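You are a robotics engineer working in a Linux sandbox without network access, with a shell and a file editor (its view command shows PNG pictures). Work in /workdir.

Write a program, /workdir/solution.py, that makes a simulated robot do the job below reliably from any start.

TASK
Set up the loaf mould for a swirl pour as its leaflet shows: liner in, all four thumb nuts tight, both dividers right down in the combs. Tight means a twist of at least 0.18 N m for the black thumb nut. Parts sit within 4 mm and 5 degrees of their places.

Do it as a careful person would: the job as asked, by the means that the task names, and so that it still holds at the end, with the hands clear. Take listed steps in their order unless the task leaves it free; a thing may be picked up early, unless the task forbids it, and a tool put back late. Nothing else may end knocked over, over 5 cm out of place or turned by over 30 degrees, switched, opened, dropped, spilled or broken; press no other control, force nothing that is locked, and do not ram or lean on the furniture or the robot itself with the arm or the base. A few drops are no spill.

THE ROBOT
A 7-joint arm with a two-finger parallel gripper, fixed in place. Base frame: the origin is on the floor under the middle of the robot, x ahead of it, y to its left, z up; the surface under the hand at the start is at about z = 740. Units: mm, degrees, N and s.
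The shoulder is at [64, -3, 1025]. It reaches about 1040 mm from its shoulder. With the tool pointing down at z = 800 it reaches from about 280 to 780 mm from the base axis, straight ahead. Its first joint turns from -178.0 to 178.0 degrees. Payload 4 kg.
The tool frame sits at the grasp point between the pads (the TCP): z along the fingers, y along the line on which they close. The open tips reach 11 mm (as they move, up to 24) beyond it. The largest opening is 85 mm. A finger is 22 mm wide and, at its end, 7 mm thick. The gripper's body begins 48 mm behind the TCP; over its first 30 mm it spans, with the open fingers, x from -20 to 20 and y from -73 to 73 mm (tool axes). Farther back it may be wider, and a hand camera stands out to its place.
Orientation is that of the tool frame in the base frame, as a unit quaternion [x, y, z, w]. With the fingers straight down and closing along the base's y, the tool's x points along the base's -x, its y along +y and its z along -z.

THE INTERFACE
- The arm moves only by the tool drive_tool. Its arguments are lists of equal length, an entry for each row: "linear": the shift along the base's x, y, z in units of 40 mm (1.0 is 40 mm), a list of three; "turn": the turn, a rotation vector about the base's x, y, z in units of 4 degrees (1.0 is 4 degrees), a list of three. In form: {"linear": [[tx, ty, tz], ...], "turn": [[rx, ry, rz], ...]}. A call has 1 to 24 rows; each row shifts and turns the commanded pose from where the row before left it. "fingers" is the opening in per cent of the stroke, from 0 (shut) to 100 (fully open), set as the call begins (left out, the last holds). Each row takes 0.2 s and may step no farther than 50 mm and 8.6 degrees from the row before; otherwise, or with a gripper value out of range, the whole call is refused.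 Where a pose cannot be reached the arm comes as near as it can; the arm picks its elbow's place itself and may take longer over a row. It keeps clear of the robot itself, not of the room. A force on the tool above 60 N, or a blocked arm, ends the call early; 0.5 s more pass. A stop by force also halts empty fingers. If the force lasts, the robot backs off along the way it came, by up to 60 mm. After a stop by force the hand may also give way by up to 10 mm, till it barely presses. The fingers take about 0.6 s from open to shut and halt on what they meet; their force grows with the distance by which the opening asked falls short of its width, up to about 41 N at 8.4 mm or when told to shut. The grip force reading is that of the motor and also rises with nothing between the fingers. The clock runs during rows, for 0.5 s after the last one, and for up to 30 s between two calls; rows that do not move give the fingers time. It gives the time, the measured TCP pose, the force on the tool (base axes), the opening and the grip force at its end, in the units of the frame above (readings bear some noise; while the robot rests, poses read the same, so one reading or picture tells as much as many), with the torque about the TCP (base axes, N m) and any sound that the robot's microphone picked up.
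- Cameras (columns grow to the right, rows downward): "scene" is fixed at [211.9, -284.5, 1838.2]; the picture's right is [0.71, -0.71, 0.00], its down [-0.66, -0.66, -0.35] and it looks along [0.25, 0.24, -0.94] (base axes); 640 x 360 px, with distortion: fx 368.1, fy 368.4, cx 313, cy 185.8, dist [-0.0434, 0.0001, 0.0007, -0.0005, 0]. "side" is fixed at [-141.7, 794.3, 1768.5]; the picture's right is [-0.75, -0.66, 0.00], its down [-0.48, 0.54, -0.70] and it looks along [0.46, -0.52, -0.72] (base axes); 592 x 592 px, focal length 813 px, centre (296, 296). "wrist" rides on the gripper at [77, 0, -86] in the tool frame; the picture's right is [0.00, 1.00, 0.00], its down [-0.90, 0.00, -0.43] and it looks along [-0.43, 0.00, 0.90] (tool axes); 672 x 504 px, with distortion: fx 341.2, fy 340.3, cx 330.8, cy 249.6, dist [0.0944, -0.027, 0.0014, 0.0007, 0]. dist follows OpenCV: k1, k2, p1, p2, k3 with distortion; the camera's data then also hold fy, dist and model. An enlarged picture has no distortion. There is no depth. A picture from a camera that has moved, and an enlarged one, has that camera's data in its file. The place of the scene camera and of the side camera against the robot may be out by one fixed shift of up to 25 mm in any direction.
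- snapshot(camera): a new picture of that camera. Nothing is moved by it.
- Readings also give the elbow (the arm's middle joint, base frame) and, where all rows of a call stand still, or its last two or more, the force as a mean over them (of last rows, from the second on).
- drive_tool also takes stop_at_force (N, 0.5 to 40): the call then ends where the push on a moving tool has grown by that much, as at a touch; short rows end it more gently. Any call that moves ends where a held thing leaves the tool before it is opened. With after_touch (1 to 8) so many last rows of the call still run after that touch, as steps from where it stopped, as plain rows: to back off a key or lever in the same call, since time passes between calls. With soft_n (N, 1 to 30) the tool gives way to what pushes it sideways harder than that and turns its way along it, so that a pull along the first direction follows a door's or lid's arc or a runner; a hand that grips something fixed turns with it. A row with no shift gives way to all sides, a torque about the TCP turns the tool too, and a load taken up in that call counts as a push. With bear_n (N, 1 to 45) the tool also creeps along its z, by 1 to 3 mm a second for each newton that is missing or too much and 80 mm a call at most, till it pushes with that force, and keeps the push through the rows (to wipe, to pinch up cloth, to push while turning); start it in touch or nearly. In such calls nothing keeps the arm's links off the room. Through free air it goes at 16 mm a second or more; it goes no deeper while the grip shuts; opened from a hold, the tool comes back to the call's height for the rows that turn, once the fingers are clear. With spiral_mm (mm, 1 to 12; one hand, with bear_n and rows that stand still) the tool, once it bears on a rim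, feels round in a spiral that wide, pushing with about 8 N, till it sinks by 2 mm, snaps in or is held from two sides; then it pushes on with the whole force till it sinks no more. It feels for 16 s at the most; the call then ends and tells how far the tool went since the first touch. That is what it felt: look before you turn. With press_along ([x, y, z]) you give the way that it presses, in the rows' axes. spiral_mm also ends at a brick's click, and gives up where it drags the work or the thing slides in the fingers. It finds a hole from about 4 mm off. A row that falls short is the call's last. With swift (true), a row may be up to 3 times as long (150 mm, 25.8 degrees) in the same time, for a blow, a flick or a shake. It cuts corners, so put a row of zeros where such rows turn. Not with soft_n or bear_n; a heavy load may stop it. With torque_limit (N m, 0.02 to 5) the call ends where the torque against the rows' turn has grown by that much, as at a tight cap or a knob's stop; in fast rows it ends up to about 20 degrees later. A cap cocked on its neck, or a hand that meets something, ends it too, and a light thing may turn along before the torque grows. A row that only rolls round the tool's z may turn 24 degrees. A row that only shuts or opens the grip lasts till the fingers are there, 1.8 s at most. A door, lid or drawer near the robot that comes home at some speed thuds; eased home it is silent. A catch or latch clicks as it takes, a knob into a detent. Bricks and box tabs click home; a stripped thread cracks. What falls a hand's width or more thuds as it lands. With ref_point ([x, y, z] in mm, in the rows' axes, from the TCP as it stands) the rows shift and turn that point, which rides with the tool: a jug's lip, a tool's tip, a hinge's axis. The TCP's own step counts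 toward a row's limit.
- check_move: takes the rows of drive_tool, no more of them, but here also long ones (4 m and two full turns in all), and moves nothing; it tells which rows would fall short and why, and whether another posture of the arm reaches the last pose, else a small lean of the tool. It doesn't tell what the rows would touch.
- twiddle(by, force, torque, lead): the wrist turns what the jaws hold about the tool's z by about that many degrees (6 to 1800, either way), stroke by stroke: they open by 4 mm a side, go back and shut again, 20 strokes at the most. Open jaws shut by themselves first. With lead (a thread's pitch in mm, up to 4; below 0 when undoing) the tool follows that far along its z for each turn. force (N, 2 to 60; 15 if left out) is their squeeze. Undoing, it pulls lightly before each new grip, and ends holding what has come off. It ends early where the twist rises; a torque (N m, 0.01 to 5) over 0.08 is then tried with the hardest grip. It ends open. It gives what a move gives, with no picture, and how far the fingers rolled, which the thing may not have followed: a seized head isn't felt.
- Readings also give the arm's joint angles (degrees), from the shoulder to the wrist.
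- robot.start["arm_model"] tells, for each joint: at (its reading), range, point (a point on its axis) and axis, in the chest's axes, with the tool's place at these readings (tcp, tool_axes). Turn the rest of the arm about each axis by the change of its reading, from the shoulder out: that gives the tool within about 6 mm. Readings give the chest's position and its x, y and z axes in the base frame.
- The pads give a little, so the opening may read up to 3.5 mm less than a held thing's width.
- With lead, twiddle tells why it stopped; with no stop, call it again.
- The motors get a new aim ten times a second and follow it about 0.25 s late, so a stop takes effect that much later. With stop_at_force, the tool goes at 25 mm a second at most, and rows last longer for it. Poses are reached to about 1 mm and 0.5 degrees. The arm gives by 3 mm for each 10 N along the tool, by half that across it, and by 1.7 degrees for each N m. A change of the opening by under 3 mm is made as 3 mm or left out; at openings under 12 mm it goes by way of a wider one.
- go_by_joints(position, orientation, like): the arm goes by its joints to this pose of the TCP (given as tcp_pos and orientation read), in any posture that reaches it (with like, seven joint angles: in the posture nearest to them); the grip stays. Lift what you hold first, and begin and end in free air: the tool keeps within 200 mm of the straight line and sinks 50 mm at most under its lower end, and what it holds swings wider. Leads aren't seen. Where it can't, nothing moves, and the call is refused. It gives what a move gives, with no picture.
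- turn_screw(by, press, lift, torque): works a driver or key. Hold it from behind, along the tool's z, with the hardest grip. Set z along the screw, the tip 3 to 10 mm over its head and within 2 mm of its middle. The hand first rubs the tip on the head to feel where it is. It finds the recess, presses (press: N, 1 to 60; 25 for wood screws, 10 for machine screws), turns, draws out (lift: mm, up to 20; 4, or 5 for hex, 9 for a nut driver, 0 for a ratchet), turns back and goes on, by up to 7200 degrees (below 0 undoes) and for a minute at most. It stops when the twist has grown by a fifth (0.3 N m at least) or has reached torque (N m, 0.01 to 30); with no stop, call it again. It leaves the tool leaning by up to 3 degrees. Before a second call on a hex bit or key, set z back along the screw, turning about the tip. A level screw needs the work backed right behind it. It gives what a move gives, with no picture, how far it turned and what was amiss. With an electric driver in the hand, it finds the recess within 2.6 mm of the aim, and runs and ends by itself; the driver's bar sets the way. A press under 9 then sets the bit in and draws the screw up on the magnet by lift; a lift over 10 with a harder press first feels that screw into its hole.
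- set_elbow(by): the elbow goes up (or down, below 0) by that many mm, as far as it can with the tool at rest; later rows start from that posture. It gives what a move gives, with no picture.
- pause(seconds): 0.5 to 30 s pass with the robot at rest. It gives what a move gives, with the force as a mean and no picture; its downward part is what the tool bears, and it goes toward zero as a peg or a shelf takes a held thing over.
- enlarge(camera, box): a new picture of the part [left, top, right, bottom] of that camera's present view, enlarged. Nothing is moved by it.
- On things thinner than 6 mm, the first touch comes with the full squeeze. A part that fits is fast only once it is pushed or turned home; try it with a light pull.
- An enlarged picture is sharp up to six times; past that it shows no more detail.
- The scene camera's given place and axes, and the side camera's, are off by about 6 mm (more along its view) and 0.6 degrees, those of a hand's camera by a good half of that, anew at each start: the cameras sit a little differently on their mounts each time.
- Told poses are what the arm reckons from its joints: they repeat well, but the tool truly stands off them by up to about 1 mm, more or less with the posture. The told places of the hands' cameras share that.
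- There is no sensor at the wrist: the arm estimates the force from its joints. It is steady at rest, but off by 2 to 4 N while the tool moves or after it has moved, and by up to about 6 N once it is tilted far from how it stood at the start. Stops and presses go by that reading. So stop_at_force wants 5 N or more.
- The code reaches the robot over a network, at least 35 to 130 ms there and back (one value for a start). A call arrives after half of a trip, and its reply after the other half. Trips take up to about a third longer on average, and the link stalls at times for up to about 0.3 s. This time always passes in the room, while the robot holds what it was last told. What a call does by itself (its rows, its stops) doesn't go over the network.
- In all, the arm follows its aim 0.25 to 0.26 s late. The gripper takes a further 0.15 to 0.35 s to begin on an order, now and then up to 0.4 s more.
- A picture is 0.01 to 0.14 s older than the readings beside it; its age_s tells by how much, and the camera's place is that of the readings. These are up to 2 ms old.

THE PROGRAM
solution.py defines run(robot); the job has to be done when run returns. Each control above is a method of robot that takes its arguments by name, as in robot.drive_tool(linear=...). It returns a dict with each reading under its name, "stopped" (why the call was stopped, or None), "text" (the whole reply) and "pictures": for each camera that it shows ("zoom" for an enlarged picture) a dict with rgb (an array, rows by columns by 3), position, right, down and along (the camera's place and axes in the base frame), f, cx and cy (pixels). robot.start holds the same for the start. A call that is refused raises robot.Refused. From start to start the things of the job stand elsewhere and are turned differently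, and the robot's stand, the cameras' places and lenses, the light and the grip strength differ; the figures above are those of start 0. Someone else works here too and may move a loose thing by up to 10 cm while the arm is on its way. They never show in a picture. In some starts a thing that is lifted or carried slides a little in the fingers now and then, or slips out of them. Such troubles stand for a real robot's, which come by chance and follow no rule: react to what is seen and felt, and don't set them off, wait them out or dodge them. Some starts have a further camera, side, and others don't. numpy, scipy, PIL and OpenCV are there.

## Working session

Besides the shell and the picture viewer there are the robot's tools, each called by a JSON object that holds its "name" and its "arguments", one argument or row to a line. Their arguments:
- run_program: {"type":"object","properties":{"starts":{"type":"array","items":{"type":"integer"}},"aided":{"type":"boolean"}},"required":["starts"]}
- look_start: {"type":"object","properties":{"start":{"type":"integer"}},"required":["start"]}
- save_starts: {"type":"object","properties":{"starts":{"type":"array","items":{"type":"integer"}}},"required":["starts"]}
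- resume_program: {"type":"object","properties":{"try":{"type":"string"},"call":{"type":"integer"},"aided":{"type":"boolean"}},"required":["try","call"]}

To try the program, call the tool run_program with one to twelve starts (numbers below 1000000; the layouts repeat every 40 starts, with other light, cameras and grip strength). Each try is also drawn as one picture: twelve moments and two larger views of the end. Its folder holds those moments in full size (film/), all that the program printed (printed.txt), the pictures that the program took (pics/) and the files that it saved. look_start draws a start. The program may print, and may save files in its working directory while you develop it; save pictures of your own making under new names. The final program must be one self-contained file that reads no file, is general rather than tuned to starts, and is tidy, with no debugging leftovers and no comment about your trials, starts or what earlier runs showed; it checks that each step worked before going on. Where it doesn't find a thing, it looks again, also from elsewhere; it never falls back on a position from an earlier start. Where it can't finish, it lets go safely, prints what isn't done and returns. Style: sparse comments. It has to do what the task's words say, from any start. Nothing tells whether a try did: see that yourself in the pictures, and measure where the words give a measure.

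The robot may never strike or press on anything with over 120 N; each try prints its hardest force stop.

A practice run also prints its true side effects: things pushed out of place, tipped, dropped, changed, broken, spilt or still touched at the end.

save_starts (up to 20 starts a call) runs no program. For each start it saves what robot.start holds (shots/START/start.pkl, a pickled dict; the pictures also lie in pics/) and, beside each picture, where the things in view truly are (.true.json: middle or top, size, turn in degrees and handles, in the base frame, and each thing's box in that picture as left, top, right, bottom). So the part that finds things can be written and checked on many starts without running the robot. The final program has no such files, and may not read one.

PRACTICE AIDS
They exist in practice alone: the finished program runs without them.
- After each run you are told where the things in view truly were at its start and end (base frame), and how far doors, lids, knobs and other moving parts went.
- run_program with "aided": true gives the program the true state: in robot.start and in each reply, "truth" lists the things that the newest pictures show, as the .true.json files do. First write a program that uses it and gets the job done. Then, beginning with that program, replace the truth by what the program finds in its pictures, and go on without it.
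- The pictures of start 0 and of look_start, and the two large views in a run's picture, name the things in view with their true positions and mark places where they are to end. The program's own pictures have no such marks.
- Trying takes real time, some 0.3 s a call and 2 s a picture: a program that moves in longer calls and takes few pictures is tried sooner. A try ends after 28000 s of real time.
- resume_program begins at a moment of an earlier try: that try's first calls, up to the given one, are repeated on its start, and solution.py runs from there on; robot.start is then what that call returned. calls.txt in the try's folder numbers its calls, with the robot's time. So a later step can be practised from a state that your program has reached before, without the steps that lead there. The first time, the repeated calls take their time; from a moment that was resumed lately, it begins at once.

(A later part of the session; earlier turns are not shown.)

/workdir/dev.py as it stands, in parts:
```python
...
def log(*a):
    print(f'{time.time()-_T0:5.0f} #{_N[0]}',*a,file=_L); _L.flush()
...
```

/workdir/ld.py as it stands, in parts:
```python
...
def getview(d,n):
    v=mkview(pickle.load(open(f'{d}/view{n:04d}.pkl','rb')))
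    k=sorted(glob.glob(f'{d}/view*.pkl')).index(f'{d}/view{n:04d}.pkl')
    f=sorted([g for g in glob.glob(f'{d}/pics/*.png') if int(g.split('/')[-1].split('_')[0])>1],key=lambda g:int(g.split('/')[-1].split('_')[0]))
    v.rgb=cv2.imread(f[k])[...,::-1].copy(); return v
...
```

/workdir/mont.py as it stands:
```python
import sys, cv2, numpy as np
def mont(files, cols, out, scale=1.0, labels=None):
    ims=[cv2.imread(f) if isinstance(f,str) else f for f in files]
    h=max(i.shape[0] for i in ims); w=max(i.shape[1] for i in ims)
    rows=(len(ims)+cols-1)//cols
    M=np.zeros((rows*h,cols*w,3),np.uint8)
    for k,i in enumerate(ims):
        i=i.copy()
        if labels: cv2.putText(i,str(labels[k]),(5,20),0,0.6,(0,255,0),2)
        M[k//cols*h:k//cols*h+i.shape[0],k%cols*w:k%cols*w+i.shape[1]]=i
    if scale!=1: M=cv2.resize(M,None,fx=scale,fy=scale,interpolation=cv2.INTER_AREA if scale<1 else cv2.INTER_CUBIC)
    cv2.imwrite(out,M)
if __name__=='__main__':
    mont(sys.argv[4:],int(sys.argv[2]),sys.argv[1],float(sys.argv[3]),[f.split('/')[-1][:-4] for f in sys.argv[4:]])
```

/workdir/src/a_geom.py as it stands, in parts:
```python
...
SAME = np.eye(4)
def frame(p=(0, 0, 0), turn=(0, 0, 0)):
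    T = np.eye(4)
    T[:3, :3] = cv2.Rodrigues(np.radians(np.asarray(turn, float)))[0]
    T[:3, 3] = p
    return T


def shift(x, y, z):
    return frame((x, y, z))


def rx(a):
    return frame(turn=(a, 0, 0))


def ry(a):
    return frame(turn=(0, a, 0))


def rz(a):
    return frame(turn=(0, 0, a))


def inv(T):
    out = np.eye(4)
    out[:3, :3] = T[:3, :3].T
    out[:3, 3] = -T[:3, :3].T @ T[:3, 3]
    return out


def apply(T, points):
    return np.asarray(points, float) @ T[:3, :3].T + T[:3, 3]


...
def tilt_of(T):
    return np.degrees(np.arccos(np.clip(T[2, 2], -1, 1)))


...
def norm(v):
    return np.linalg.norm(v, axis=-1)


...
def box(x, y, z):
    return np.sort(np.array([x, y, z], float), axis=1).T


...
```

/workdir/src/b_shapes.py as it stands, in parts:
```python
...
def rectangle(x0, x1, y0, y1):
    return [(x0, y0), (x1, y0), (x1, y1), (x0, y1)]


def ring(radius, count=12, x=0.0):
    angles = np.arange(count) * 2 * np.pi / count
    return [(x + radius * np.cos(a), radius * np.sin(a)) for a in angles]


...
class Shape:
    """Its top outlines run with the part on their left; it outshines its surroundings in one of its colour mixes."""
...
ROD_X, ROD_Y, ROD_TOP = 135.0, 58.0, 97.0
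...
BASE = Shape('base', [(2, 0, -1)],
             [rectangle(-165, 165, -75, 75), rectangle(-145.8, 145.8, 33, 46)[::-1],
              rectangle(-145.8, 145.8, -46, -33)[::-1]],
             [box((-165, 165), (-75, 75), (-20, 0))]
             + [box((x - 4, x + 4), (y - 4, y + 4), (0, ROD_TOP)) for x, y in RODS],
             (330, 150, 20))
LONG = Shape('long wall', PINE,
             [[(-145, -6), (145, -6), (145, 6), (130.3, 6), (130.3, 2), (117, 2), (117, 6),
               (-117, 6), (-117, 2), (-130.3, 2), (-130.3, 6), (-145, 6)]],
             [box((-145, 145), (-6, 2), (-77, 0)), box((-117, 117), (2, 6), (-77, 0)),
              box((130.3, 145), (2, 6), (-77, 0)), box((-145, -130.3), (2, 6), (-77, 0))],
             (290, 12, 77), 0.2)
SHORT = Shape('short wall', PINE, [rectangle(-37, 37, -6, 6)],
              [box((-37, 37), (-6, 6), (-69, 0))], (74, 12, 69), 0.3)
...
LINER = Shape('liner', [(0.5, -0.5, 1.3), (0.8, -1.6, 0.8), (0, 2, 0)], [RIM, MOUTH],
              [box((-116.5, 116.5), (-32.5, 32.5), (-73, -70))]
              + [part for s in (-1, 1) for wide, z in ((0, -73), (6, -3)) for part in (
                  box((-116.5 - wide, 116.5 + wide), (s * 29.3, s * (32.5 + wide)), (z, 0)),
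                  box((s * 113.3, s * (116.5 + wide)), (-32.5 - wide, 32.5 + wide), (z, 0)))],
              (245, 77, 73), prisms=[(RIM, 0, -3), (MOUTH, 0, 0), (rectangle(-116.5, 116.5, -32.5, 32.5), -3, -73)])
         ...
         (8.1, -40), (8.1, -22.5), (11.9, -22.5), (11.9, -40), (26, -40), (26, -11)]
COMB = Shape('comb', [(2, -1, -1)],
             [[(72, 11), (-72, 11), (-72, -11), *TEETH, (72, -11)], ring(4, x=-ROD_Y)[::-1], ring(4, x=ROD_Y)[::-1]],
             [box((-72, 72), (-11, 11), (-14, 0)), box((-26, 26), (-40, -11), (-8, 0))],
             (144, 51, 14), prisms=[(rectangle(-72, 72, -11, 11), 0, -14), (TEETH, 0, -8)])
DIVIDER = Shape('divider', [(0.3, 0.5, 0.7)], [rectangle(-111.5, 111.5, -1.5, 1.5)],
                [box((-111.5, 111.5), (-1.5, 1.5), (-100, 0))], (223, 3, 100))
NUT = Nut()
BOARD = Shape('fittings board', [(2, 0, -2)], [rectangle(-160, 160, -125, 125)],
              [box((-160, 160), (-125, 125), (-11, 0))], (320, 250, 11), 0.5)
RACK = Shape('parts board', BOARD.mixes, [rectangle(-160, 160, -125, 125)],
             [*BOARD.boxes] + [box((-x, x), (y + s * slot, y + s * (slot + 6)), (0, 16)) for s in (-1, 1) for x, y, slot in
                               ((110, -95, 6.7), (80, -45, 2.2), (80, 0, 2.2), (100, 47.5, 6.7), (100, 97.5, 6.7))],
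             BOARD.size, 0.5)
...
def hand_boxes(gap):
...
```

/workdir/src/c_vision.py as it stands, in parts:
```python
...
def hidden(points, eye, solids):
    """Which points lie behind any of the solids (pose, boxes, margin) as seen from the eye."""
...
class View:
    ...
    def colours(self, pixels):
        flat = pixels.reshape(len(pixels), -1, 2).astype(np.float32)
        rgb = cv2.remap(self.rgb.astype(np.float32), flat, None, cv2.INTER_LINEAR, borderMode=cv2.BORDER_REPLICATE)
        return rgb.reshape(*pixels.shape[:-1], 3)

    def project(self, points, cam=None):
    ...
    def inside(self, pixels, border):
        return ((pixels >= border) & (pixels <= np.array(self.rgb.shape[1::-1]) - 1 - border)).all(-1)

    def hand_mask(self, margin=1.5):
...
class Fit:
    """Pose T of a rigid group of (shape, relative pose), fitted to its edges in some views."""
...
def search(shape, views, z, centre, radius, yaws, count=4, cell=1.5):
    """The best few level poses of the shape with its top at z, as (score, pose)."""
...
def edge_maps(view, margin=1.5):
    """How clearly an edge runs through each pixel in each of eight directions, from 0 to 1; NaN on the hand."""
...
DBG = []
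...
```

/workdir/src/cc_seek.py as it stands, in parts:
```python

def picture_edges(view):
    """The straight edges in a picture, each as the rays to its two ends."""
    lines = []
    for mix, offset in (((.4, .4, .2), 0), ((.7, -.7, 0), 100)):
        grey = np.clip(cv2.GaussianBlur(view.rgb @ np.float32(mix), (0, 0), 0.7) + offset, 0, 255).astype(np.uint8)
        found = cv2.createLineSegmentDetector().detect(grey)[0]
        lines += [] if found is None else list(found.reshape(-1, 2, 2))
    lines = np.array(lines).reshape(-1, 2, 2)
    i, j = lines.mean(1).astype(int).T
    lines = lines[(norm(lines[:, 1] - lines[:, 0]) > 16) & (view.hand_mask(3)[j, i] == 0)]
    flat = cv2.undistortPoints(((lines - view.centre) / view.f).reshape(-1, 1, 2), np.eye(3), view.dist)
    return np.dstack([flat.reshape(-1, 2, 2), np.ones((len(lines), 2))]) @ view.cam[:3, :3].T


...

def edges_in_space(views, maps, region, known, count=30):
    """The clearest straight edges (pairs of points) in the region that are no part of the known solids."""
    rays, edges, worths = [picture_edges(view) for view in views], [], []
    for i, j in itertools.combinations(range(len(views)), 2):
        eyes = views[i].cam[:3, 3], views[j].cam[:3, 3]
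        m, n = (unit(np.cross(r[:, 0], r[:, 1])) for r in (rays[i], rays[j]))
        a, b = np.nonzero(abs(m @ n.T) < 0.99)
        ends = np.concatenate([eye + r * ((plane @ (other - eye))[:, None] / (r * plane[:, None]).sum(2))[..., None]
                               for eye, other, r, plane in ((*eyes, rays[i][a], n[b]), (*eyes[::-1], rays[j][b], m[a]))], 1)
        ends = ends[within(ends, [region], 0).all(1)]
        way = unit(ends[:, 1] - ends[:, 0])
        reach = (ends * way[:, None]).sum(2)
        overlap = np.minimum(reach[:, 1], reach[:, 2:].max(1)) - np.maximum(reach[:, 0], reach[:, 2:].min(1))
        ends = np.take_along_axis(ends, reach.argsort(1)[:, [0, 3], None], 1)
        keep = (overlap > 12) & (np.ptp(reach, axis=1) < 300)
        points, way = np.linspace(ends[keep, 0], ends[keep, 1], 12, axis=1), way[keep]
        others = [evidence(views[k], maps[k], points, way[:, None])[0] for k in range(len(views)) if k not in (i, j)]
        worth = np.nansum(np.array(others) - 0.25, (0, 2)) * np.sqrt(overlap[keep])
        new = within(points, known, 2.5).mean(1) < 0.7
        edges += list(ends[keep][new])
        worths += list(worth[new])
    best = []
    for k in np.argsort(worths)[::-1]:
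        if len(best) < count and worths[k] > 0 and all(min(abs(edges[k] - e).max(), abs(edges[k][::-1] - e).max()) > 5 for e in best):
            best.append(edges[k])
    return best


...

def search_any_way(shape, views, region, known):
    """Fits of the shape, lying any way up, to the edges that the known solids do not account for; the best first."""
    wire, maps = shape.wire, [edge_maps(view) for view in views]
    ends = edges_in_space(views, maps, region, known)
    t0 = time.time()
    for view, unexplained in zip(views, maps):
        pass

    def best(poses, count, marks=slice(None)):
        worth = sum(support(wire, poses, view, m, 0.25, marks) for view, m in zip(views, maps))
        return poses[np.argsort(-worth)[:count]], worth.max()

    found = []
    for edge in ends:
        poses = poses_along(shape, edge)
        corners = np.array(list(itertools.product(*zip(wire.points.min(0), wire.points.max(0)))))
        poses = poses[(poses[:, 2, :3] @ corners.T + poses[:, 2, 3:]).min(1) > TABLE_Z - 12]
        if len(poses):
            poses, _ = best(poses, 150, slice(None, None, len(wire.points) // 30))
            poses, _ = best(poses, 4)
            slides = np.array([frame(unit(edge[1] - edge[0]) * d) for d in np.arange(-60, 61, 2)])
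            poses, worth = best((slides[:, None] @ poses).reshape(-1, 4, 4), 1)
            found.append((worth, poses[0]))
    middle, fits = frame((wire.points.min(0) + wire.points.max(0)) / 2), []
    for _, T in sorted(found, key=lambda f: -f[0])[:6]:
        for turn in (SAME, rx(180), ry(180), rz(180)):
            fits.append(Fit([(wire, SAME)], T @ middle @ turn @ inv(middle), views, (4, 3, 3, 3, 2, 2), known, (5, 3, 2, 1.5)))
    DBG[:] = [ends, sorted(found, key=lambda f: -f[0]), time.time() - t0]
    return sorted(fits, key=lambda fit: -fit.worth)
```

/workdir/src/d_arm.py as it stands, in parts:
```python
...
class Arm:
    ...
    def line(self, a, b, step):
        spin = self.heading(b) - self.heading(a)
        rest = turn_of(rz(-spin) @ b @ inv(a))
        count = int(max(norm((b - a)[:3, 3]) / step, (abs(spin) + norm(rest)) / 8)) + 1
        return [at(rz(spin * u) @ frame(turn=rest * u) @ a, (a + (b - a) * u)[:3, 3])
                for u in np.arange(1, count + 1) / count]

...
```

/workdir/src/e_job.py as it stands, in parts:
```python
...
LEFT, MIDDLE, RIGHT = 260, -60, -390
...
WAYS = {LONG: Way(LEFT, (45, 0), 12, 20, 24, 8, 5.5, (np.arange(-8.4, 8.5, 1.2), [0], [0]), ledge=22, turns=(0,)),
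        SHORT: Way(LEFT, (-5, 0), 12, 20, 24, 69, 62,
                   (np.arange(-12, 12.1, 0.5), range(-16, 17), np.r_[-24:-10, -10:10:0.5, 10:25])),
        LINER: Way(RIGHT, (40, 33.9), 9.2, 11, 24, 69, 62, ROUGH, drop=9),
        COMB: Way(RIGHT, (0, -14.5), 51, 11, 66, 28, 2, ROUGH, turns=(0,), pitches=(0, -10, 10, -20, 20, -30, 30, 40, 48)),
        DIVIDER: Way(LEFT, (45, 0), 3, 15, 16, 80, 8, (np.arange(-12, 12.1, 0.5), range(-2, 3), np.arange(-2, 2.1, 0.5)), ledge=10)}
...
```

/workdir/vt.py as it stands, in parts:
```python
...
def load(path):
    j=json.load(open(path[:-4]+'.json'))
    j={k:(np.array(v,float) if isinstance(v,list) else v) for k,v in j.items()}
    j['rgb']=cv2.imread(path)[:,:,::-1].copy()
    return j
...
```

```bash
cd /workdir && python3 - <<'E'
s=open('src/cc_seek.py').read()
s=s.replace("""    for view, unexplained in zip(views, maps):
        pass
""","")
a=s.index("    middle, fits =")
s=s[:a]+'''    middle, tried, fits = frame((wire.points.min(0) + wire.points.max(0)) / 2), [], []
    for _, T in sorted(found, key=lambda f: -f[0]):
        if len(tried) < 7 and all(norm((T @ middle - other)[:3, 3]) > 6 for other in tried):
            tried.append(T @ middle)
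            turned = [T @ middle @ turn @ inv(middle) for turn in (SAME, rx(180), ry(180), rz(180))]
            fits += [Fit([(wire, SAME)], P, views, (4, 3, 3, 3, 2, 2), known, (5, 3, 2, 1.5)) for P in turned]
    DBG[:] = [ends, sorted(found, key=lambda f: -f[0]), time.time() - t0]
    return sorted(fits, key=lambda fit: -fit.worth)
'''
open('src/cc_seek.py','w').write(s)
E
cat > t14.py <<'E'
exec(open('/workdir/ld.py').read())
import sys
SH={s.name:s for s in (BASE,LONG,SHORT,LINER,COMB,DIVIDER,NUT)}
N={'long wall':'long mould','short wall':'short mould','liner':'liner','comb':'comb','divider':'divider'}
def overlay(view,shape,T,ends=()):
    im=view.rgb[...,::-1].copy()
    for e in ends:
        q=np.rint(view.project(e)).astype(int); cv2.line(im,tuple(q[0].tolist()),tuple(q[1].tolist()),(255,128,0),1)
    for a,b,_,_ in shape.wire.lines:
        for x in view.project(apply(T,np.linspace(a,b,max(2,int(norm(b-a)/4))))): cv2.circle(im,tuple(np.rint(np.clip(x,-1e4,1e4)).astype(int).tolist()),1,(0,255,0),-1)
    return im
for f in sorted(glob.glob(sys.argv[1])):
    d=pickle.load(open(f,'rb')); views=[getview(os.path.dirname(f),n) for n in d['views']]; shape=SH[d['shape']]
    th=d['truth']; th=th['things'] if isinstance(th,dict) else th
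    known=[(d['base']@rel,SH[n].boxes,0.) for n,rel in [('base',SAME)]+d['placed']]
    cache=f+'.known'
    if not os.path.exists(cache):
        more=[]
        for s,y,z,yaws in ((RACK,325,751,np.arange(-45,45,1.5)),(BOARD,-325,751,np.arange(-45,45,1.5))):
            (sc,T),=search(s,views,z,d['base'][:2,3]+(0,y),100,yaws,1); fit=Fit([(s,SAME)],T,views,(3,3,.3,.1,.1,2),known)
            if fit.share>.5 and fit.seen>40: more.append((fit.T,s.boxes,0.))
        for s in (LONG,SHORT,DIVIDER,LINER,COMB):
            if s is shape: continue
            for sc,T in search(s,views,751+s.size[2],d['base'][:2,3]+(0,325 if WAYS[s].side==LEFT else -325),200,np.arange(0,360/len(WAYS[s].turns),1.5),3):
                fit=Fit([(s,SAME)],T,views,(3,3,.7,.3,.3,1.5),known)
                if fit.share>.6 and sc*fit.share>.35: more.append((fit.T,s.boxes,0.))
        pickle.dump(more,open(cache,'wb'))
    known+=pickle.load(open(cache,'rb'))
    t=time.time()
    fits=search_any_way(shape,views,(shift(*d['c'],740),np.array([box((-260,260),(-330,330),(-4,190))])),known)
    c=(shape.wire.points.min(0)+shape.wire.points.max(0))/2
    print(f[14:-4],shape.name,len(known),'edges',len(DBG[0]),f'{time.time()-t:.0f}s/{DBG[2]:.0f}')
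    out=[]
    for fit in fits:
        p=apply(fit.T,c)
        if all(norm(p-q)>12 for q in out) and len(out)<3:
            out.append(p); x=min([x for x in th if N[shape.name] in x['name']],key=lambda x:norm(x['centre']-p))
            print(f"     {fit.worth:.0f} {fit.share:.2f}/{fit.seen} tilt {tilt_of(fit.T):.0f}/{x['tilt']} err",(x['centre']-p).round(),p.round())
    cv2.imwrite(f'v/seek_{f[14:16]}_{f[-8:-4]}.png',overlay(views[2],shape,fits[0].T,DBG[0]))
E
(python3 t14.py 'runs/030_start6*/drop*.pkl' > v/o1.txt 2>&1 &  python3 t14.py 'runs/030_start7*/drop*.pkl' > v/o2.txt 2>&1; wait); cat v/o1.txt v/o2.txt
```

```text
61/drop0059 long wall 10 edges 30 19s/17
     328 0.92/779 tilt 180/0 err [-0. -0. -1.] [433.  51. 799.]
     -0 0.50/495 tilt 92/0 err [-21. 126.  40.] [454. -75. 758.]
     -1 0.40/10 tilt 88/0 err [  8. 182.  45.] [507. 220. 744.]
61/drop0092 comb 6 edges 30 11s/9
     228 0.78/820 tilt 1/0 err [-0. -1. -0.] [ 549. -369.  758.]
     39 0.59/458 tilt 87/32 err [ -56. -260.   41.] [456. -17. 758.]
     20 0.54/525 tilt 90/32 err [ -54. -259.  -13.] [454. -18. 812.]
61/drop0125 short wall 8 edges 30 5s/3
     154 0.89/397 tilt 90/90 err [-1. -0. -1.] [646.   5. 747.]
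     143 0.92/340 tilt 180/0 err [-0.  0. -1.] [556. 203. 786.]
     39 0.59/434 tilt 1/90 err [187.  29. -58.] [458. -24. 804.]
64/drop0107 long wall 11 edges 30 21s/19
     244 0.92/575 tilt 164/16 err [ 0. -0.  0.] [530. -69. 793.]
     96 0.79/327 tilt 1/0 err [-0. -0. -1.] [599. -60. 791.]
     66 0.61/600 tilt 162/16 err [-1. 13. -0.] [531. -82. 793.]
64/drop0140 liner 6 edges 30 26s/24
     281 0.86/780 tilt 12/13 err [-0.  0. -0.] [ 553. -269.  793.]
     -2 0.50/909 tilt 92/13 err [ -22. -177.   -4.] [575. -92. 797.]
     -26 0.46/637 tilt 120/13 err [ -12. -180.   11.] [565. -89. 782.]
64/drop0173 divider 4 edges 30 11s/10
     138 0.90/343 tilt 85/84 err [-0. -0.  0.] [498. 139. 825.]
     84 0.79/290 tilt 179/2 err [-0. -1. -6.] [546. 264. 807.]
     38 0.61/344 tilt 81/2 err [-266.   23.   47.] [812. 240. 754.]
66/drop0157 short wall 8 edges 30 4s/2
     165 0.94/372 tilt 0/0 err [-0. -1. -1.] [563. 102. 786.]
     112 0.94/251 tilt 4/5 err [-0. -1. -0.] [518.  -7. 798.]
66/drop0190 liner 10 edges 30 24s/23
     328 0.92/778 tilt 5/5 err [-0. -1.  0.] [ 506. -130.  799.]
     23 0.54/612 tilt 106/5 err [ -31. -228.    4.] [537.  97. 795.]
     10 0.51/1052 tilt 76/5 err [-31.  -6.  17.] [ 537. -125.  782.]
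66/drop0223 divider 8 edges 30 10s/8
     105 0.73/460 tilt 121/90 err [-134.   66.  -65.] [ 506. -111.  806.]
     88 0.69/449 tilt 50/90 err [-137.   86.  -58.] [ 509. -131.  799.]
     78 0.66/493 tilt 96/90 err [-139.   74.  -88.] [ 511. -119.  829.]
68/drop0059 long wall 5 edges 30 19s/18
     318 0.85/900 tilt 65/115 err [ 0.  0. -0.] [493.  58. 829.]
     24 0.56/401 tilt 96/115 err [-30. 215.  70.] [ 523. -157.  759.]
     -70 0.36/492 tilt 85/0 err [-59.  64. -68.] [536. 176. 857.]
68/drop0092 liner 6 edges 30 23s/22
     248 0.82/779 tilt 11/11 err [0. 1. 1.] [ 481. -375.  792.]
     -4 0.49/562 tilt 102/11 err [-257. -348.   10.] [738. -26. 783.]
     -85 0.35/576 tilt 101/11 err [  40. -182.    7.] [ 441. -192.  786.]
68/drop0125 long wall 7 edges 30 20s/18
     386 0.92/928 tilt 156/24 err [0. 0. 0.] [456. -11. 844.]
     215 0.73/942 tilt 2/178 err [0. 0. 1.] [520.  35. 801.]
     110 0.93/258 tilt 91/24 err [-69. 146.  91.] [ 525. -157.  753.]
70/drop0290 comb 10 edges 30 10s/9
     191 0.73/838 tilt 1/0 err [-0. -0.  1.] [ 416. -136.  839.]
     9 0.52/394 tilt 95/0 err [-81. -65.  22.] [497. -71. 818.]
     2 0.50/363 tilt 95/0 err [-77.  15.  21.] [ 493. -151.  819.]
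70/drop0323 divider 9 edges 30 13s/12
     43 0.63/340 tilt 66/48 err [-33. 177.  26.] [ 456. -101.  807.]
     -0 0.50/403 tilt 160/48 err [-84. 180.  45.] [ 507. -104.  788.]
     -8 0.48/465 tilt 92/2 err [ 8. 60. 32.] [485. 198. 769.]
74/drop0059 long wall 10 edges 30 20s/19
     306 0.90/758 tilt 180/0 err [ 1.  0. -1.] [495. -70. 799.]
     70 0.59/767 tilt 0/0 err [-10.  26.  -1.] [506. -96. 799.]
     -21 0.45/464 tilt 85/0 err [-11. 118.  39.] [ 507. -188.  759.]
74/drop0092 comb 10 edges 30 11s/9
     42 0.55/924 tilt 85/56 err [ 50. 132.  56.] [ 474. -222.  764.]
     15 0.54/334 tilt 74/56 err [ -67. -184.   57.] [591.  94. 763.]
     4 0.51/411 tilt 105/56 err [ -47. -183.   56.] [571.  93. 764.]
74/drop0125 short wall 8 edges 30 4s/2
     165 0.88/430 tilt 164/16 err [ 1. -0.  0.] [514.  -7. 795.]
     152 0.96/335 tilt 0/0 err [ 1.  1. -2.] [623.  95. 787.]
78/drop0161 short wall 8 edges 30 5s/4
     147 0.90/370 tilt 180/0 err [ 1.  1. -0.] [639. 152. 785.]
     115 0.83/346 tilt 92/89 err [1. 1. 0.] [592. 102. 768.]
78/drop0194 liner 9 edges 30 24s/22
     379 0.91/916 tilt 0/0 err [ 1.  1. -0.] [ 582. -182.  796.]
     64 0.57/889 tilt 3/0 err [  7.  -3. -44.] [ 576. -178.  840.]
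     47 0.55/868 tilt 18/0 err [14.  3.  7.] [ 569. -184.  789.]
78/drop0227 divider 8 edges 30 11s/10
     82 0.67/485 tilt 143/36 err [ 2.  2. -0.] [545.  64. 832.]
     50 0.62/439 tilt 115/36 err [-41. 247.  21.] [ 588. -181.  811.]
     46 0.60/452 tilt 68/36 err [-28. 237.  19.] [ 575. -171.  813.]
```

```bash
cd /workdir && cat > t15.py <<'E'
exec(open('/workdir/ld.py').read())
SH={s.name:s for s in (BASE,LONG,SHORT,LINER,COMB,DIVIDER,NUT)}
P={}
for d in sorted(glob.glob('runs/031*')+glob.glob('runs/028*')+glob.glob('runs/027*')):
    seen=set()
    for l in open(d+'/log.txt'):
        m=re.search(r'#(\d+) hover ([a-z ]+) \[(\S+) (\S+) (\S+) y(\S+) .* sh([\d.]+)',l)
        if m and float(m[7])>.7 and m[2] not in seen:
            seen.add(m[2]); s=SH[m[2]]; T=shift(*map(float,m.group(3,4,5)))@rz(float(m[6]))
            for n in (int(m[1]),):
                v=getview(d,n); pts=[]
                for lo,hi in s.boxes:
                    u=np.random.rand(300,3); k=np.random.randint(3,size=300); u=.15+.7*u; u[np.arange(300),k]=np.random.randint(2,size=300); pts.append(lo+(hi-lo)*u)
                pts=apply(T,np.concatenate(pts)); pts=pts[pts[:,2]>max(T[2,3]-45,752)]
                q=v.project(pts); ok=v.inside(q,5)&~hidden(pts,v.cam[:3,3],[(T,s.boxes,-.1),(v.hand,hand_boxes(v.gap),3)])
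                c=v.colours(q[ok][None])[0]+3; c=c/c.sum(1,keepdims=True)
                P.setdefault(s.name,[]).append(np.c_[c[:,0]-c[:,1],c[:,1]-c[:,2]])
for k,v in P.items():
    med=np.array([np.median(x,0) for x in v]); a=np.concatenate(v)
    print(k,len(v),'median range',med.min(0),med.max(0),'5-95',np.percentile(a,5,0),np.percentile(a,95,0))
E
python3 t15.py
```

```text
long wall 28 median range [0.06 0.09] [0.09 0.12] 5-95 [0.03 0.06] [0.11 0.17]
short wall 26 median range [0.04 0.07] [0.09 0.15] 5-95 [0.05 0.07] [0.13 0.19]
liner 22 median range [ 0.19 -0.32] [ 0.25 -0.24] 5-95 [ 0.1  -0.48] [ 0.37 -0.12]
comb 21 median range [ 0.45 -0.02] [0.53 0.01] 5-95 [ 0.24 -0.02] [0.59 0.06]
divider 18 median range [0.   0.01] [0.02 0.04] 5-95 [0.   0.01] [0.11 0.12]
```

```bash
cd /workdir && python3 - <<'E'
s=open('src/cc_seek.py').read()
s=s.replace('''
def picture_edges(view):
    """The straight edges in a picture, each as the rays to its two ends."""
''','''
HUES = {LONG: ((.01, .04), (.16, .25)), SHORT: ((.01, .04), (.16, .25)), LINER: ((.05, -.7), (.6, -.06)),
        COMB: ((.2, -.08), (.9, .09)), DIVIDER: ((-.04, -.05), (.045, .07))}


def hue_mask(view, shape):
    """Where the picture has the shape's colour, by its shares of red over green and of green over blue."""
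    rgb = cv2.GaussianBlur(view.rgb.astype(np.float32), (0, 0), 1) + 3
    hue, (least, most) = -np.diff(rgb) / rgb.sum(2, keepdims=True), HUES[shape]
    return ((hue > least) & (hue < most)).all(2).astype(np.uint8)


def picture_edges(view, mask):
    """The straight edges within a picture's mask, each as the rays to its two ends."""
''')
s=s.replace("(view.hand_mask(3)[j, i] == 0)]","(mask[j, i] > view.hand_mask(3)[j, i])]")
s=s.replace("def edges_in_space(views, maps, region","def edges_in_space(views, masks, maps, region")
s=s.replace("[picture_edges(view) for view in views]","list(map(picture_edges, views, masks))")
s=s.replace("""    wire, maps = shape.wire, [edge_maps(view) for view in views]
    ends = edges_in_space(views, maps, region, known)
""","""    wire, masks = shape.wire, [cv2.dilate(hue_mask(view, shape), np.ones((7, 7))) for view in views]
    maps = [edge_maps(view) * mask for view, mask in zip(views, masks)]
    ends = edges_in_space(views, masks, maps, region, known)
""")
s=s.replace("""    return sorted(fits, key=lambda fit: -fit.worth)
""","""    return sorted((fit for fit in fits if hue_share(shape, fit.T, views, known) > 0.7), key=lambda fit: -fit.worth)
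""")
s=s.replace('''def search_any_way(''','''def hue_share(shape, T, views, known):
    """How much of what would show of the shape has its colour."""
    steps = np.array([p for p in itertools.product((0, .15, .4, .6, .85, 1), repeat=3) if sum(u % 1 == 0 for u in p) == 1])
    points, hits = apply(T, np.concatenate([lo + (hi - lo) * steps for lo, hi in shape.boxes])), []
    for view in views:
        pixel = view.project(points)
        solids = known + [(T, shape.boxes, -0.1), (view.hand, hand_boxes(view.gap), 3)]
        i, j = pixel[view.inside(pixel, 2) & ~hidden(points, view.cam[:3, 3], solids)].astype(int).T
        hits += list(hue_mask(view, shape)[j, i])
    return sum(hits) / max(len(hits), 20)


def search_any_way(''')
open('src/cc_seek.py','w').write(s)
s=open('t14.py').read()
s=s.replace("tilt {tilt_of","hue {hue_share(shape,fit.T,views,known):.2f} tilt {tilt_of").replace("fits[0].T,DBG[0]","fits[0].T if fits else SAME,DBG[0]").replace("len(out)<3","len(out)<2")
open('t14.py','w').write(s)
E
(python3 t14.py 'runs/030_start6*/drop*.pkl' > v/o1.txt 2>&1 &  python3 t14.py 'runs/030_start7*/drop*.pkl' > v/o2.txt 2>&1; wait); cat v/o1.txt v/o2.txt | cut -c1-80; python3 mont.py v/a.png 2 1 v/seek_61_0092.png v/seek_66_0223.png v/seek_70_0323.png v/seek_74_0092.png
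```

```text
/workdir/src/cc_seek.py:89: RuntimeWarning: overflow encountered in scalar add
  return sum(hits) / max(len(hits), 20)
61/drop0059 long wall 10 edges 30 23s/18
     24 0.56/443 hue 0.83 tilt 89/0 err [-32. 104.  40.] [465. -53. 758.]
61/drop0092 comb 6 edges 30 22s/17
     -81 0.40/776 hue 0.83 tilt 161/0 err [  2.  -6. -22.] [ 547. -364.  780.]
61/drop0125 short wall 8 edges 30 6s/3
     154 0.89/397 hue 1.00 tilt 90/90 err [-1. -0. -1.] [646.   5. 747.]
     143 0.92/340 hue 1.00 tilt 180/0 err [-0.  0. -1.] [556. 203. 786.]
64/drop0107 long wall 11 edges 30 23s/17
     -52 0.39/471 hue 0.81 tilt 96/16 err [-25.  -3.  21.] [555. -66. 772.]
     -62 0.40/636 hue 0.73 tilt 16/16 err [  0.  -0. -70.] [530. -69. 863.]
64/drop0140 liner 6 edges 30 26s/23
64/drop0173 divider 4 edges 30 14s/9
     138 0.90/343 hue 0.83 tilt 85/84 err [-0. -0.  0.] [498. 139. 825.]
     58 0.66/351 hue 0.90 tilt 102/2 err [-267.   50.   44.] [813. 213. 757.]
66/drop0157 short wall 8 edges 30 4s/2
     165 0.94/372 hue 0.98 tilt 0/0 err [-0. -1. -1.] [563. 102. 786.]
     112 0.94/251 hue 0.95 tilt 4/5 err [-0. -1. -0.] [518.  -7. 798.]
66/drop0190 liner 10 edges 30 26s/23
66/drop0223 divider 8 edges 30 14s/9
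     118 0.88/311 hue 0.92 tilt 90/90 err [ 0. -2. -0.] [372. -43. 741.]
     64 0.79/218 hue 0.89 tilt 71/90 err [-408.  204.  -54.] [ 780. -249.  795.]
68/drop0059 long wall 5 edges 30 21s/17
     187 0.85/540 hue 0.95 tilt 65/115 err [ 0.  0. -1.] [493.  58. 830.]
     24 0.56/401 hue 0.98 tilt 96/115 err [-30. 215.  70.] [ 523. -157.  759.]
68/drop0092 liner 6 edges 30 22s/20
68/drop0125 long wall 7 edges 30 21s/16
     110 0.93/258 hue 0.85 tilt 91/24 err [-69. 146.  91.] [ 525. -157.  753.]
     12 0.53/429 hue 0.93 tilt 96/24 err [-66. 185.  86.] [ 522. -196.  758.]
/workdir/src/cc_seek.py:89: RuntimeWarning: overflow encountered in scalar add
  return sum(hits) / max(len(hits), 20)
70/drop0290 comb 10 edges 30 23s/18
     130 0.81/417 hue 0.92 tilt 1/0 err [-1. -1.  1.] [ 514. -416.  757.]
     20 0.58/248 hue 0.82 tilt 118/0 err [ 10. -64. -94.] [ 503. -353.  852.]
70/drop0323 divider 9 edges 30 16s/11
     128 0.75/502 hue 0.99 tilt 132/48 err [-1. -0.  1.] [424.  76. 832.]
     -64 0.38/521 hue 0.81 tilt 133/48 err [-25.  17. -18.] [448.  59. 851.]
74/drop0059 long wall 10 edges 30 22s/17
74/drop0092 comb 10 edges 30 22s/17
     28 0.53/879 hue 0.72 tilt 124/56 err [ 1.  0. -1.] [523. -90. 821.]
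74/drop0125 short wall 8 edges 30 5s/2
     165 0.88/430 hue 0.96 tilt 164/16 err [ 1. -0.  0.] [514.  -7. 795.]
     152 0.96/335 hue 1.00 tilt 0/0 err [ 1.  1. -2.] [623.  95. 787.]
78/drop0161 short wall 8 edges 30 6s/3
     147 0.90/370 hue 1.00 tilt 180/0 err [ 1.  1. -0.] [639. 152. 785.]
     115 0.83/346 hue 0.93 tilt 92/89 err [1. 1. 0.] [592. 102. 768.]
78/drop0194 liner 9 edges 30 26s/21
78/drop0227 divider 8 edges 30 15s/11
     218 0.95/489 hue 0.89 tilt 145/36 err [ 1.  2. -0.] [546.  64. 832.]
     -0 0.50/309 hue 0.84 tilt 73/36 err [113.  72.  -9.] [434.  -6. 841.]
```

View /workdir/v/a.png

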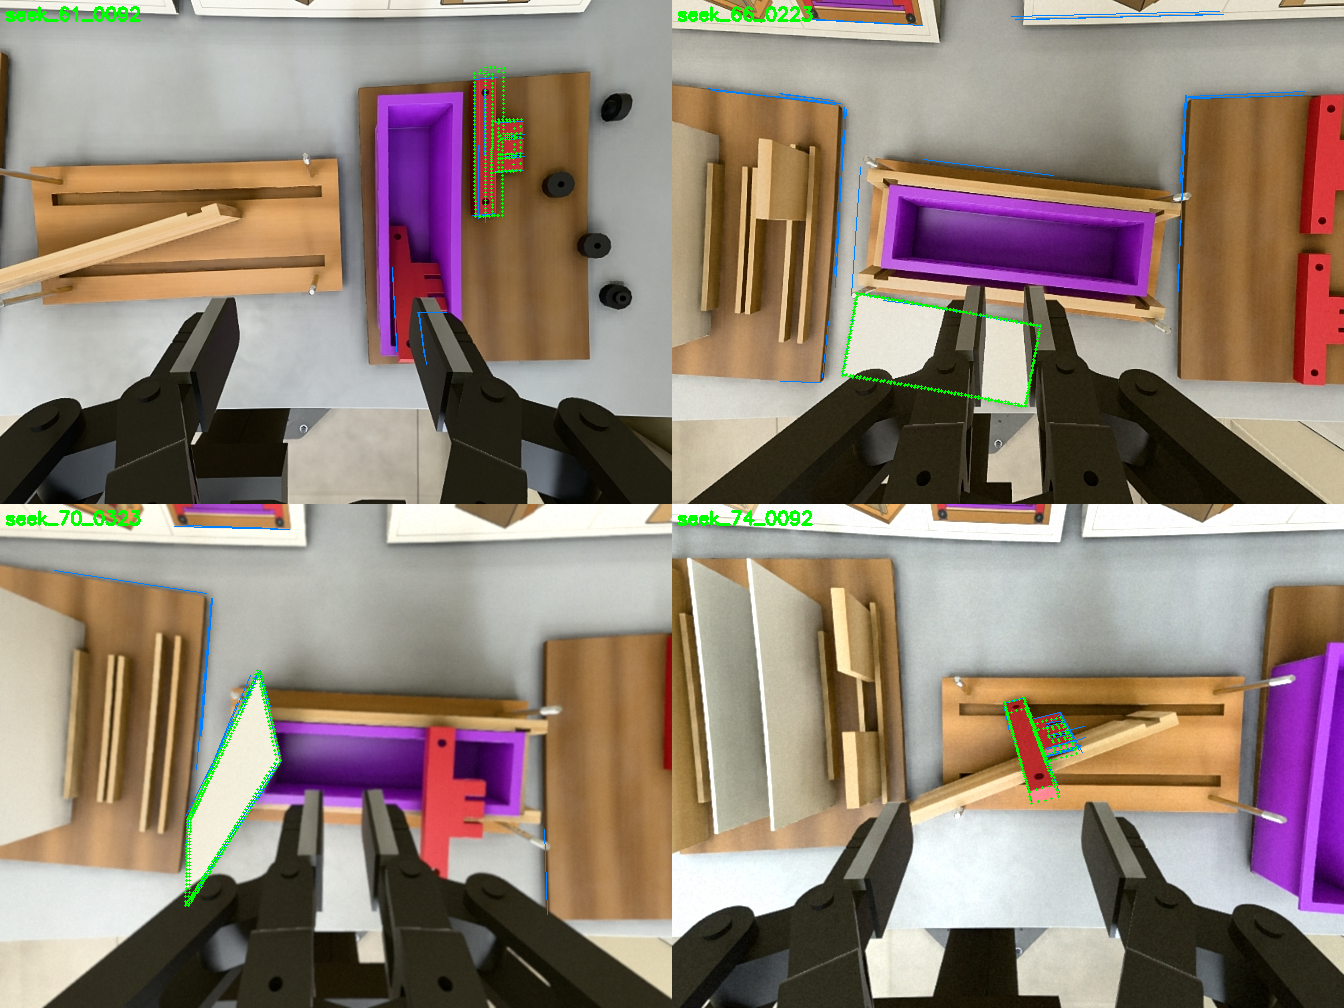

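```bash
cd /workdir && python3 - <<'E'
s=open('src/cc_seek.py').read()
s=s.replace("return sum(hits) / max","return np.count_nonzero(hits) / max")
open('src/cc_seek.py','w').write(s)
s=open('src/b_shapes.py').read()
a=s.index("TEETH ="); b=s.index("DIVIDER = Shape")
s=s[:a]+'''COMB = Shape('comb', [(2, -1, -1)],
             [[(72, 11), (-72, 11), (-72, -11), (-26, -11), (-26, -40), (-11.9, -40), (-11.9, -22.5),
               (-8.1, -22.5), (-8.1, -40), (8.1, -40), (8.1, -22.5), (11.9, -22.5), (11.9, -40),
               (26, -40), (26, -11), (72, -11)], ring(4, x=-ROD_Y)[::-1], ring(4, x=ROD_Y)[::-1]],
             [box((-72, 72), (-11, 11), (-14, 0)), box((-26, 26), (-40, -11), (-8, 0))],
             (144, 51, 14), prisms=[(rectangle(-72, 72, -11, 11), 0, -14), (rectangle(-26, 26, -40, -11), 0, -8)])
'''+s[b:]
open('src/b_shapes.py','w').write(s)
E
(python3 t14.py 'runs/030_start6*/drop*.pkl' > v/o1.txt 2>&1 &  python3 t14.py 'runs/030_start7*/drop*.pkl' > v/o2.txt 2>&1; wait); cat v/o1.txt v/o2.txt | cut -c1-80
```

```text
61/drop0059 long wall 10 edges 30 22s/17
     328 0.92/779 hue 0.94 tilt 180/0 err [-0. -0. -1.] [433.  51. 799.]
     44 0.55/839 hue 0.87 tilt 0/0 err [-15.  47.  -1.] [448.   4. 799.]
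61/drop0092 comb 6 edges 30 18s/13
     135 0.75/546 hue 0.91 tilt 1/0 err [-0. -1.  0.] [ 549. -369.  758.]
61/drop0125 short wall 8 edges 30 6s/3
     154 0.89/397 hue 1.00 tilt 90/90 err [-1. -0. -1.] [646.   5. 747.]
     143 0.92/340 hue 1.00 tilt 180/0 err [-0.  0. -1.] [556. 203. 786.]
64/drop0107 long wall 11 edges 30 22s/17
     244 0.92/575 hue 0.99 tilt 164/16 err [ 0. -0.  0.] [530. -69. 793.]
     96 0.79/327 hue 1.00 tilt 1/0 err [-0. -0. -1.] [599. -60. 791.]
64/drop0140 liner 6 edges 30 25s/21
     282 0.86/780 hue 0.95 tilt 12/13 err [-0.  0. -0.] [ 553. -269.  793.]
     -55 0.40/576 hue 0.86 tilt 169/13 err [ 3.  4. 14.] [ 550. -273.  779.]
64/drop0173 divider 4 edges 30 14s/9
     138 0.90/343 hue 0.83 tilt 85/84 err [-0. -0.  0.] [498. 139. 825.]
     58 0.66/351 hue 0.90 tilt 102/2 err [-267.   50.   44.] [813. 213. 757.]
66/drop0157 short wall 8 edges 30 5s/2
     165 0.94/372 hue 0.98 tilt 0/0 err [-0. -1. -1.] [563. 102. 786.]
     112 0.94/251 hue 0.95 tilt 4/5 err [-0. -1. -0.] [518.  -7. 798.]
66/drop0190 liner 10 edges 30 27s/23
     328 0.92/778 hue 0.95 tilt 5/5 err [-0. -1.  0.] [ 506. -130.  799.]
66/drop0223 divider 8 edges 30 14s/9
     118 0.88/311 hue 0.92 tilt 90/90 err [ 0. -2. -0.] [372. -43. 741.]
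     64 0.79/218 hue 0.89 tilt 71/90 err [-408.  204.  -54.] [ 780. -249.  795.]
68/drop0059 long wall 5 edges 30 21s/16
     318 0.85/900 hue 0.99 tilt 65/115 err [ 0.  0. -0.] [493.  58. 829.]
     24 0.56/401 hue 0.98 tilt 96/115 err [-30. 215.  70.] [ 523. -157.  759.]
68/drop0092 liner 6 edges 30 21s/19
     248 0.82/779 hue 0.93 tilt 11/11 err [0. 1. 1.] [ 481. -375.  792.]
     -98 0.37/772 hue 0.96 tilt 9/11 err [ 3.  8. 12.] [ 478. -382.  781.]
68/drop0125 long wall 7 edges 30 21s/16
     386 0.92/928 hue 0.98 tilt 156/24 err [0. 0. 0.] [456. -11. 844.]
     215 0.73/942 hue 0.96 tilt 2/178 err [0. 0. 1.] [520.  35. 801.]
70/drop0290 comb 10 edges 30 20s/15
     92 0.80/303 hue 0.96 tilt 175/0 err [-1. -0. -2.] [ 514. -417.  760.]
     24 0.63/180 hue 0.82 tilt 117/0 err [ 10. -64. -94.] [ 503. -353.  852.]
70/drop0323 divider 9 edges 30 15s/10
     128 0.75/502 hue 0.99 tilt 132/48 err [-1. -0.  1.] [424.  76. 832.]
     -64 0.38/521 hue 0.81 tilt 133/48 err [-25.  17. -18.] [448.  59. 851.]
74/drop0059 long wall 10 edges 30 21s/16
     306 0.90/758 hue 0.99 tilt 180/0 err [ 1.  0. -1.] [495. -70. 799.]
     72 0.59/767 hue 0.85 tilt 0/0 err [-10.  26.  -1.] [506. -96. 799.]
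74/drop0092 comb 10 edges 30 19s/14
     184 0.78/656 hue 0.88 tilt 56/56 err [ 1.  0. -1.] [523. -90. 821.]
74/drop0125 short wall 8 edges 30 5s/2
     165 0.88/430 hue 0.96 tilt 164/16 err [ 1. -0.  0.] [514.  -7. 795.]
     152 0.96/335 hue 1.00 tilt 0/0 err [ 1.  1. -2.] [623.  95. 787.]
78/drop0161 short wall 8 edges 30 6s/3
     147 0.90/370 hue 1.00 tilt 180/0 err [ 1.  1. -0.] [639. 152. 785.]
     115 0.83/346 hue 0.93 tilt 92/89 err [1. 1. 0.] [592. 102. 768.]
78/drop0194 liner 9 edges 30 26s/21
     379 0.91/916 hue 0.94 tilt 0/0 err [ 1.  1. -0.] [ 582. -182.  796.]
     -80 0.38/661 hue 0.75 tilt 170/0 err [  2.  -3. -50.] [ 581. -178.  846.]
78/drop0227 divider 8 edges 30 16s/11
     218 0.95/489 hue 0.89 tilt 145/36 err [ 1.  2. -0.] [546.  64. 832.]
     -0 0.50/309 hue 0.84 tilt 73/36 err [113.  72.  -9.] [434.  -6. 841.]
```

```bash
cd /workdir && python3 - <<'E'
s=open('t14.py').read()
s=s.replace("    c=(shape","""    if len(sys.argv)>2: known=known+[(fits[0].T,shape.boxes,0.)]; fits=search_any_way(shape,views,(shift(*d['c'],740),np.array([box((-260,260),(-330,330),(-4,190))])),known); print([(round(w),T[:3,3].round().tolist()) for w,T in DBG[1][:6]])
    c=(shape""")
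s=s.replace("overlay(views[2],shape,fits[0].T if fits else SAME,DBG[0]))","np.hstack([overlay(views[k],shape,fits[0].T if fits else SAME,DBG[0]) for k in (0,3)]))")
open('t14.py','w').write(s)
E
python3 t14.py 'runs/030_start61/drop0092.pkl' 2 & python3 t14.py 'runs/030_start70/drop0290.pkl' 2; wait; python3 mont.py v/a.png 1 1 v/seek_61_0092.png v/seek_70_0290.png
```

```text
[(707, [548.0, -354.0, 767.0]), (502, [551.0, -357.0, 761.0]), (495, [547.0, -354.0, 765.0]), (489, [548.0, -353.0, 764.0]), (407, [548.0, -363.0, 751.0]), (236, [543.0, -351.0, 781.0])]
61/drop0092 comb 7 edges 30 37s/13
     105 0.72/474 hue 0.88 tilt 2/0 err [-0. -1. -0.] [ 549. -369.  758.]
[(791, [416.0, -121.0, 846.0]), (781, [418.0, -121.0, 846.0]), (766, [417.0, -121.0, 846.0]), (755, [417.0, -122.0, 847.0]), (736, [416.0, -122.0, 844.0]), (614, [416.0, -123.0, 843.0])]
70/drop0290 comb 11 edges 30 39s/15
     68 0.87/185 hue 0.87 tilt 1/0 err [-1. -1.  0.] [ 514. -416.  758.]
     24 0.63/180 hue 0.82 tilt 117/0 err [ 10. -64. -94.] [ 503. -353.  852.]
```

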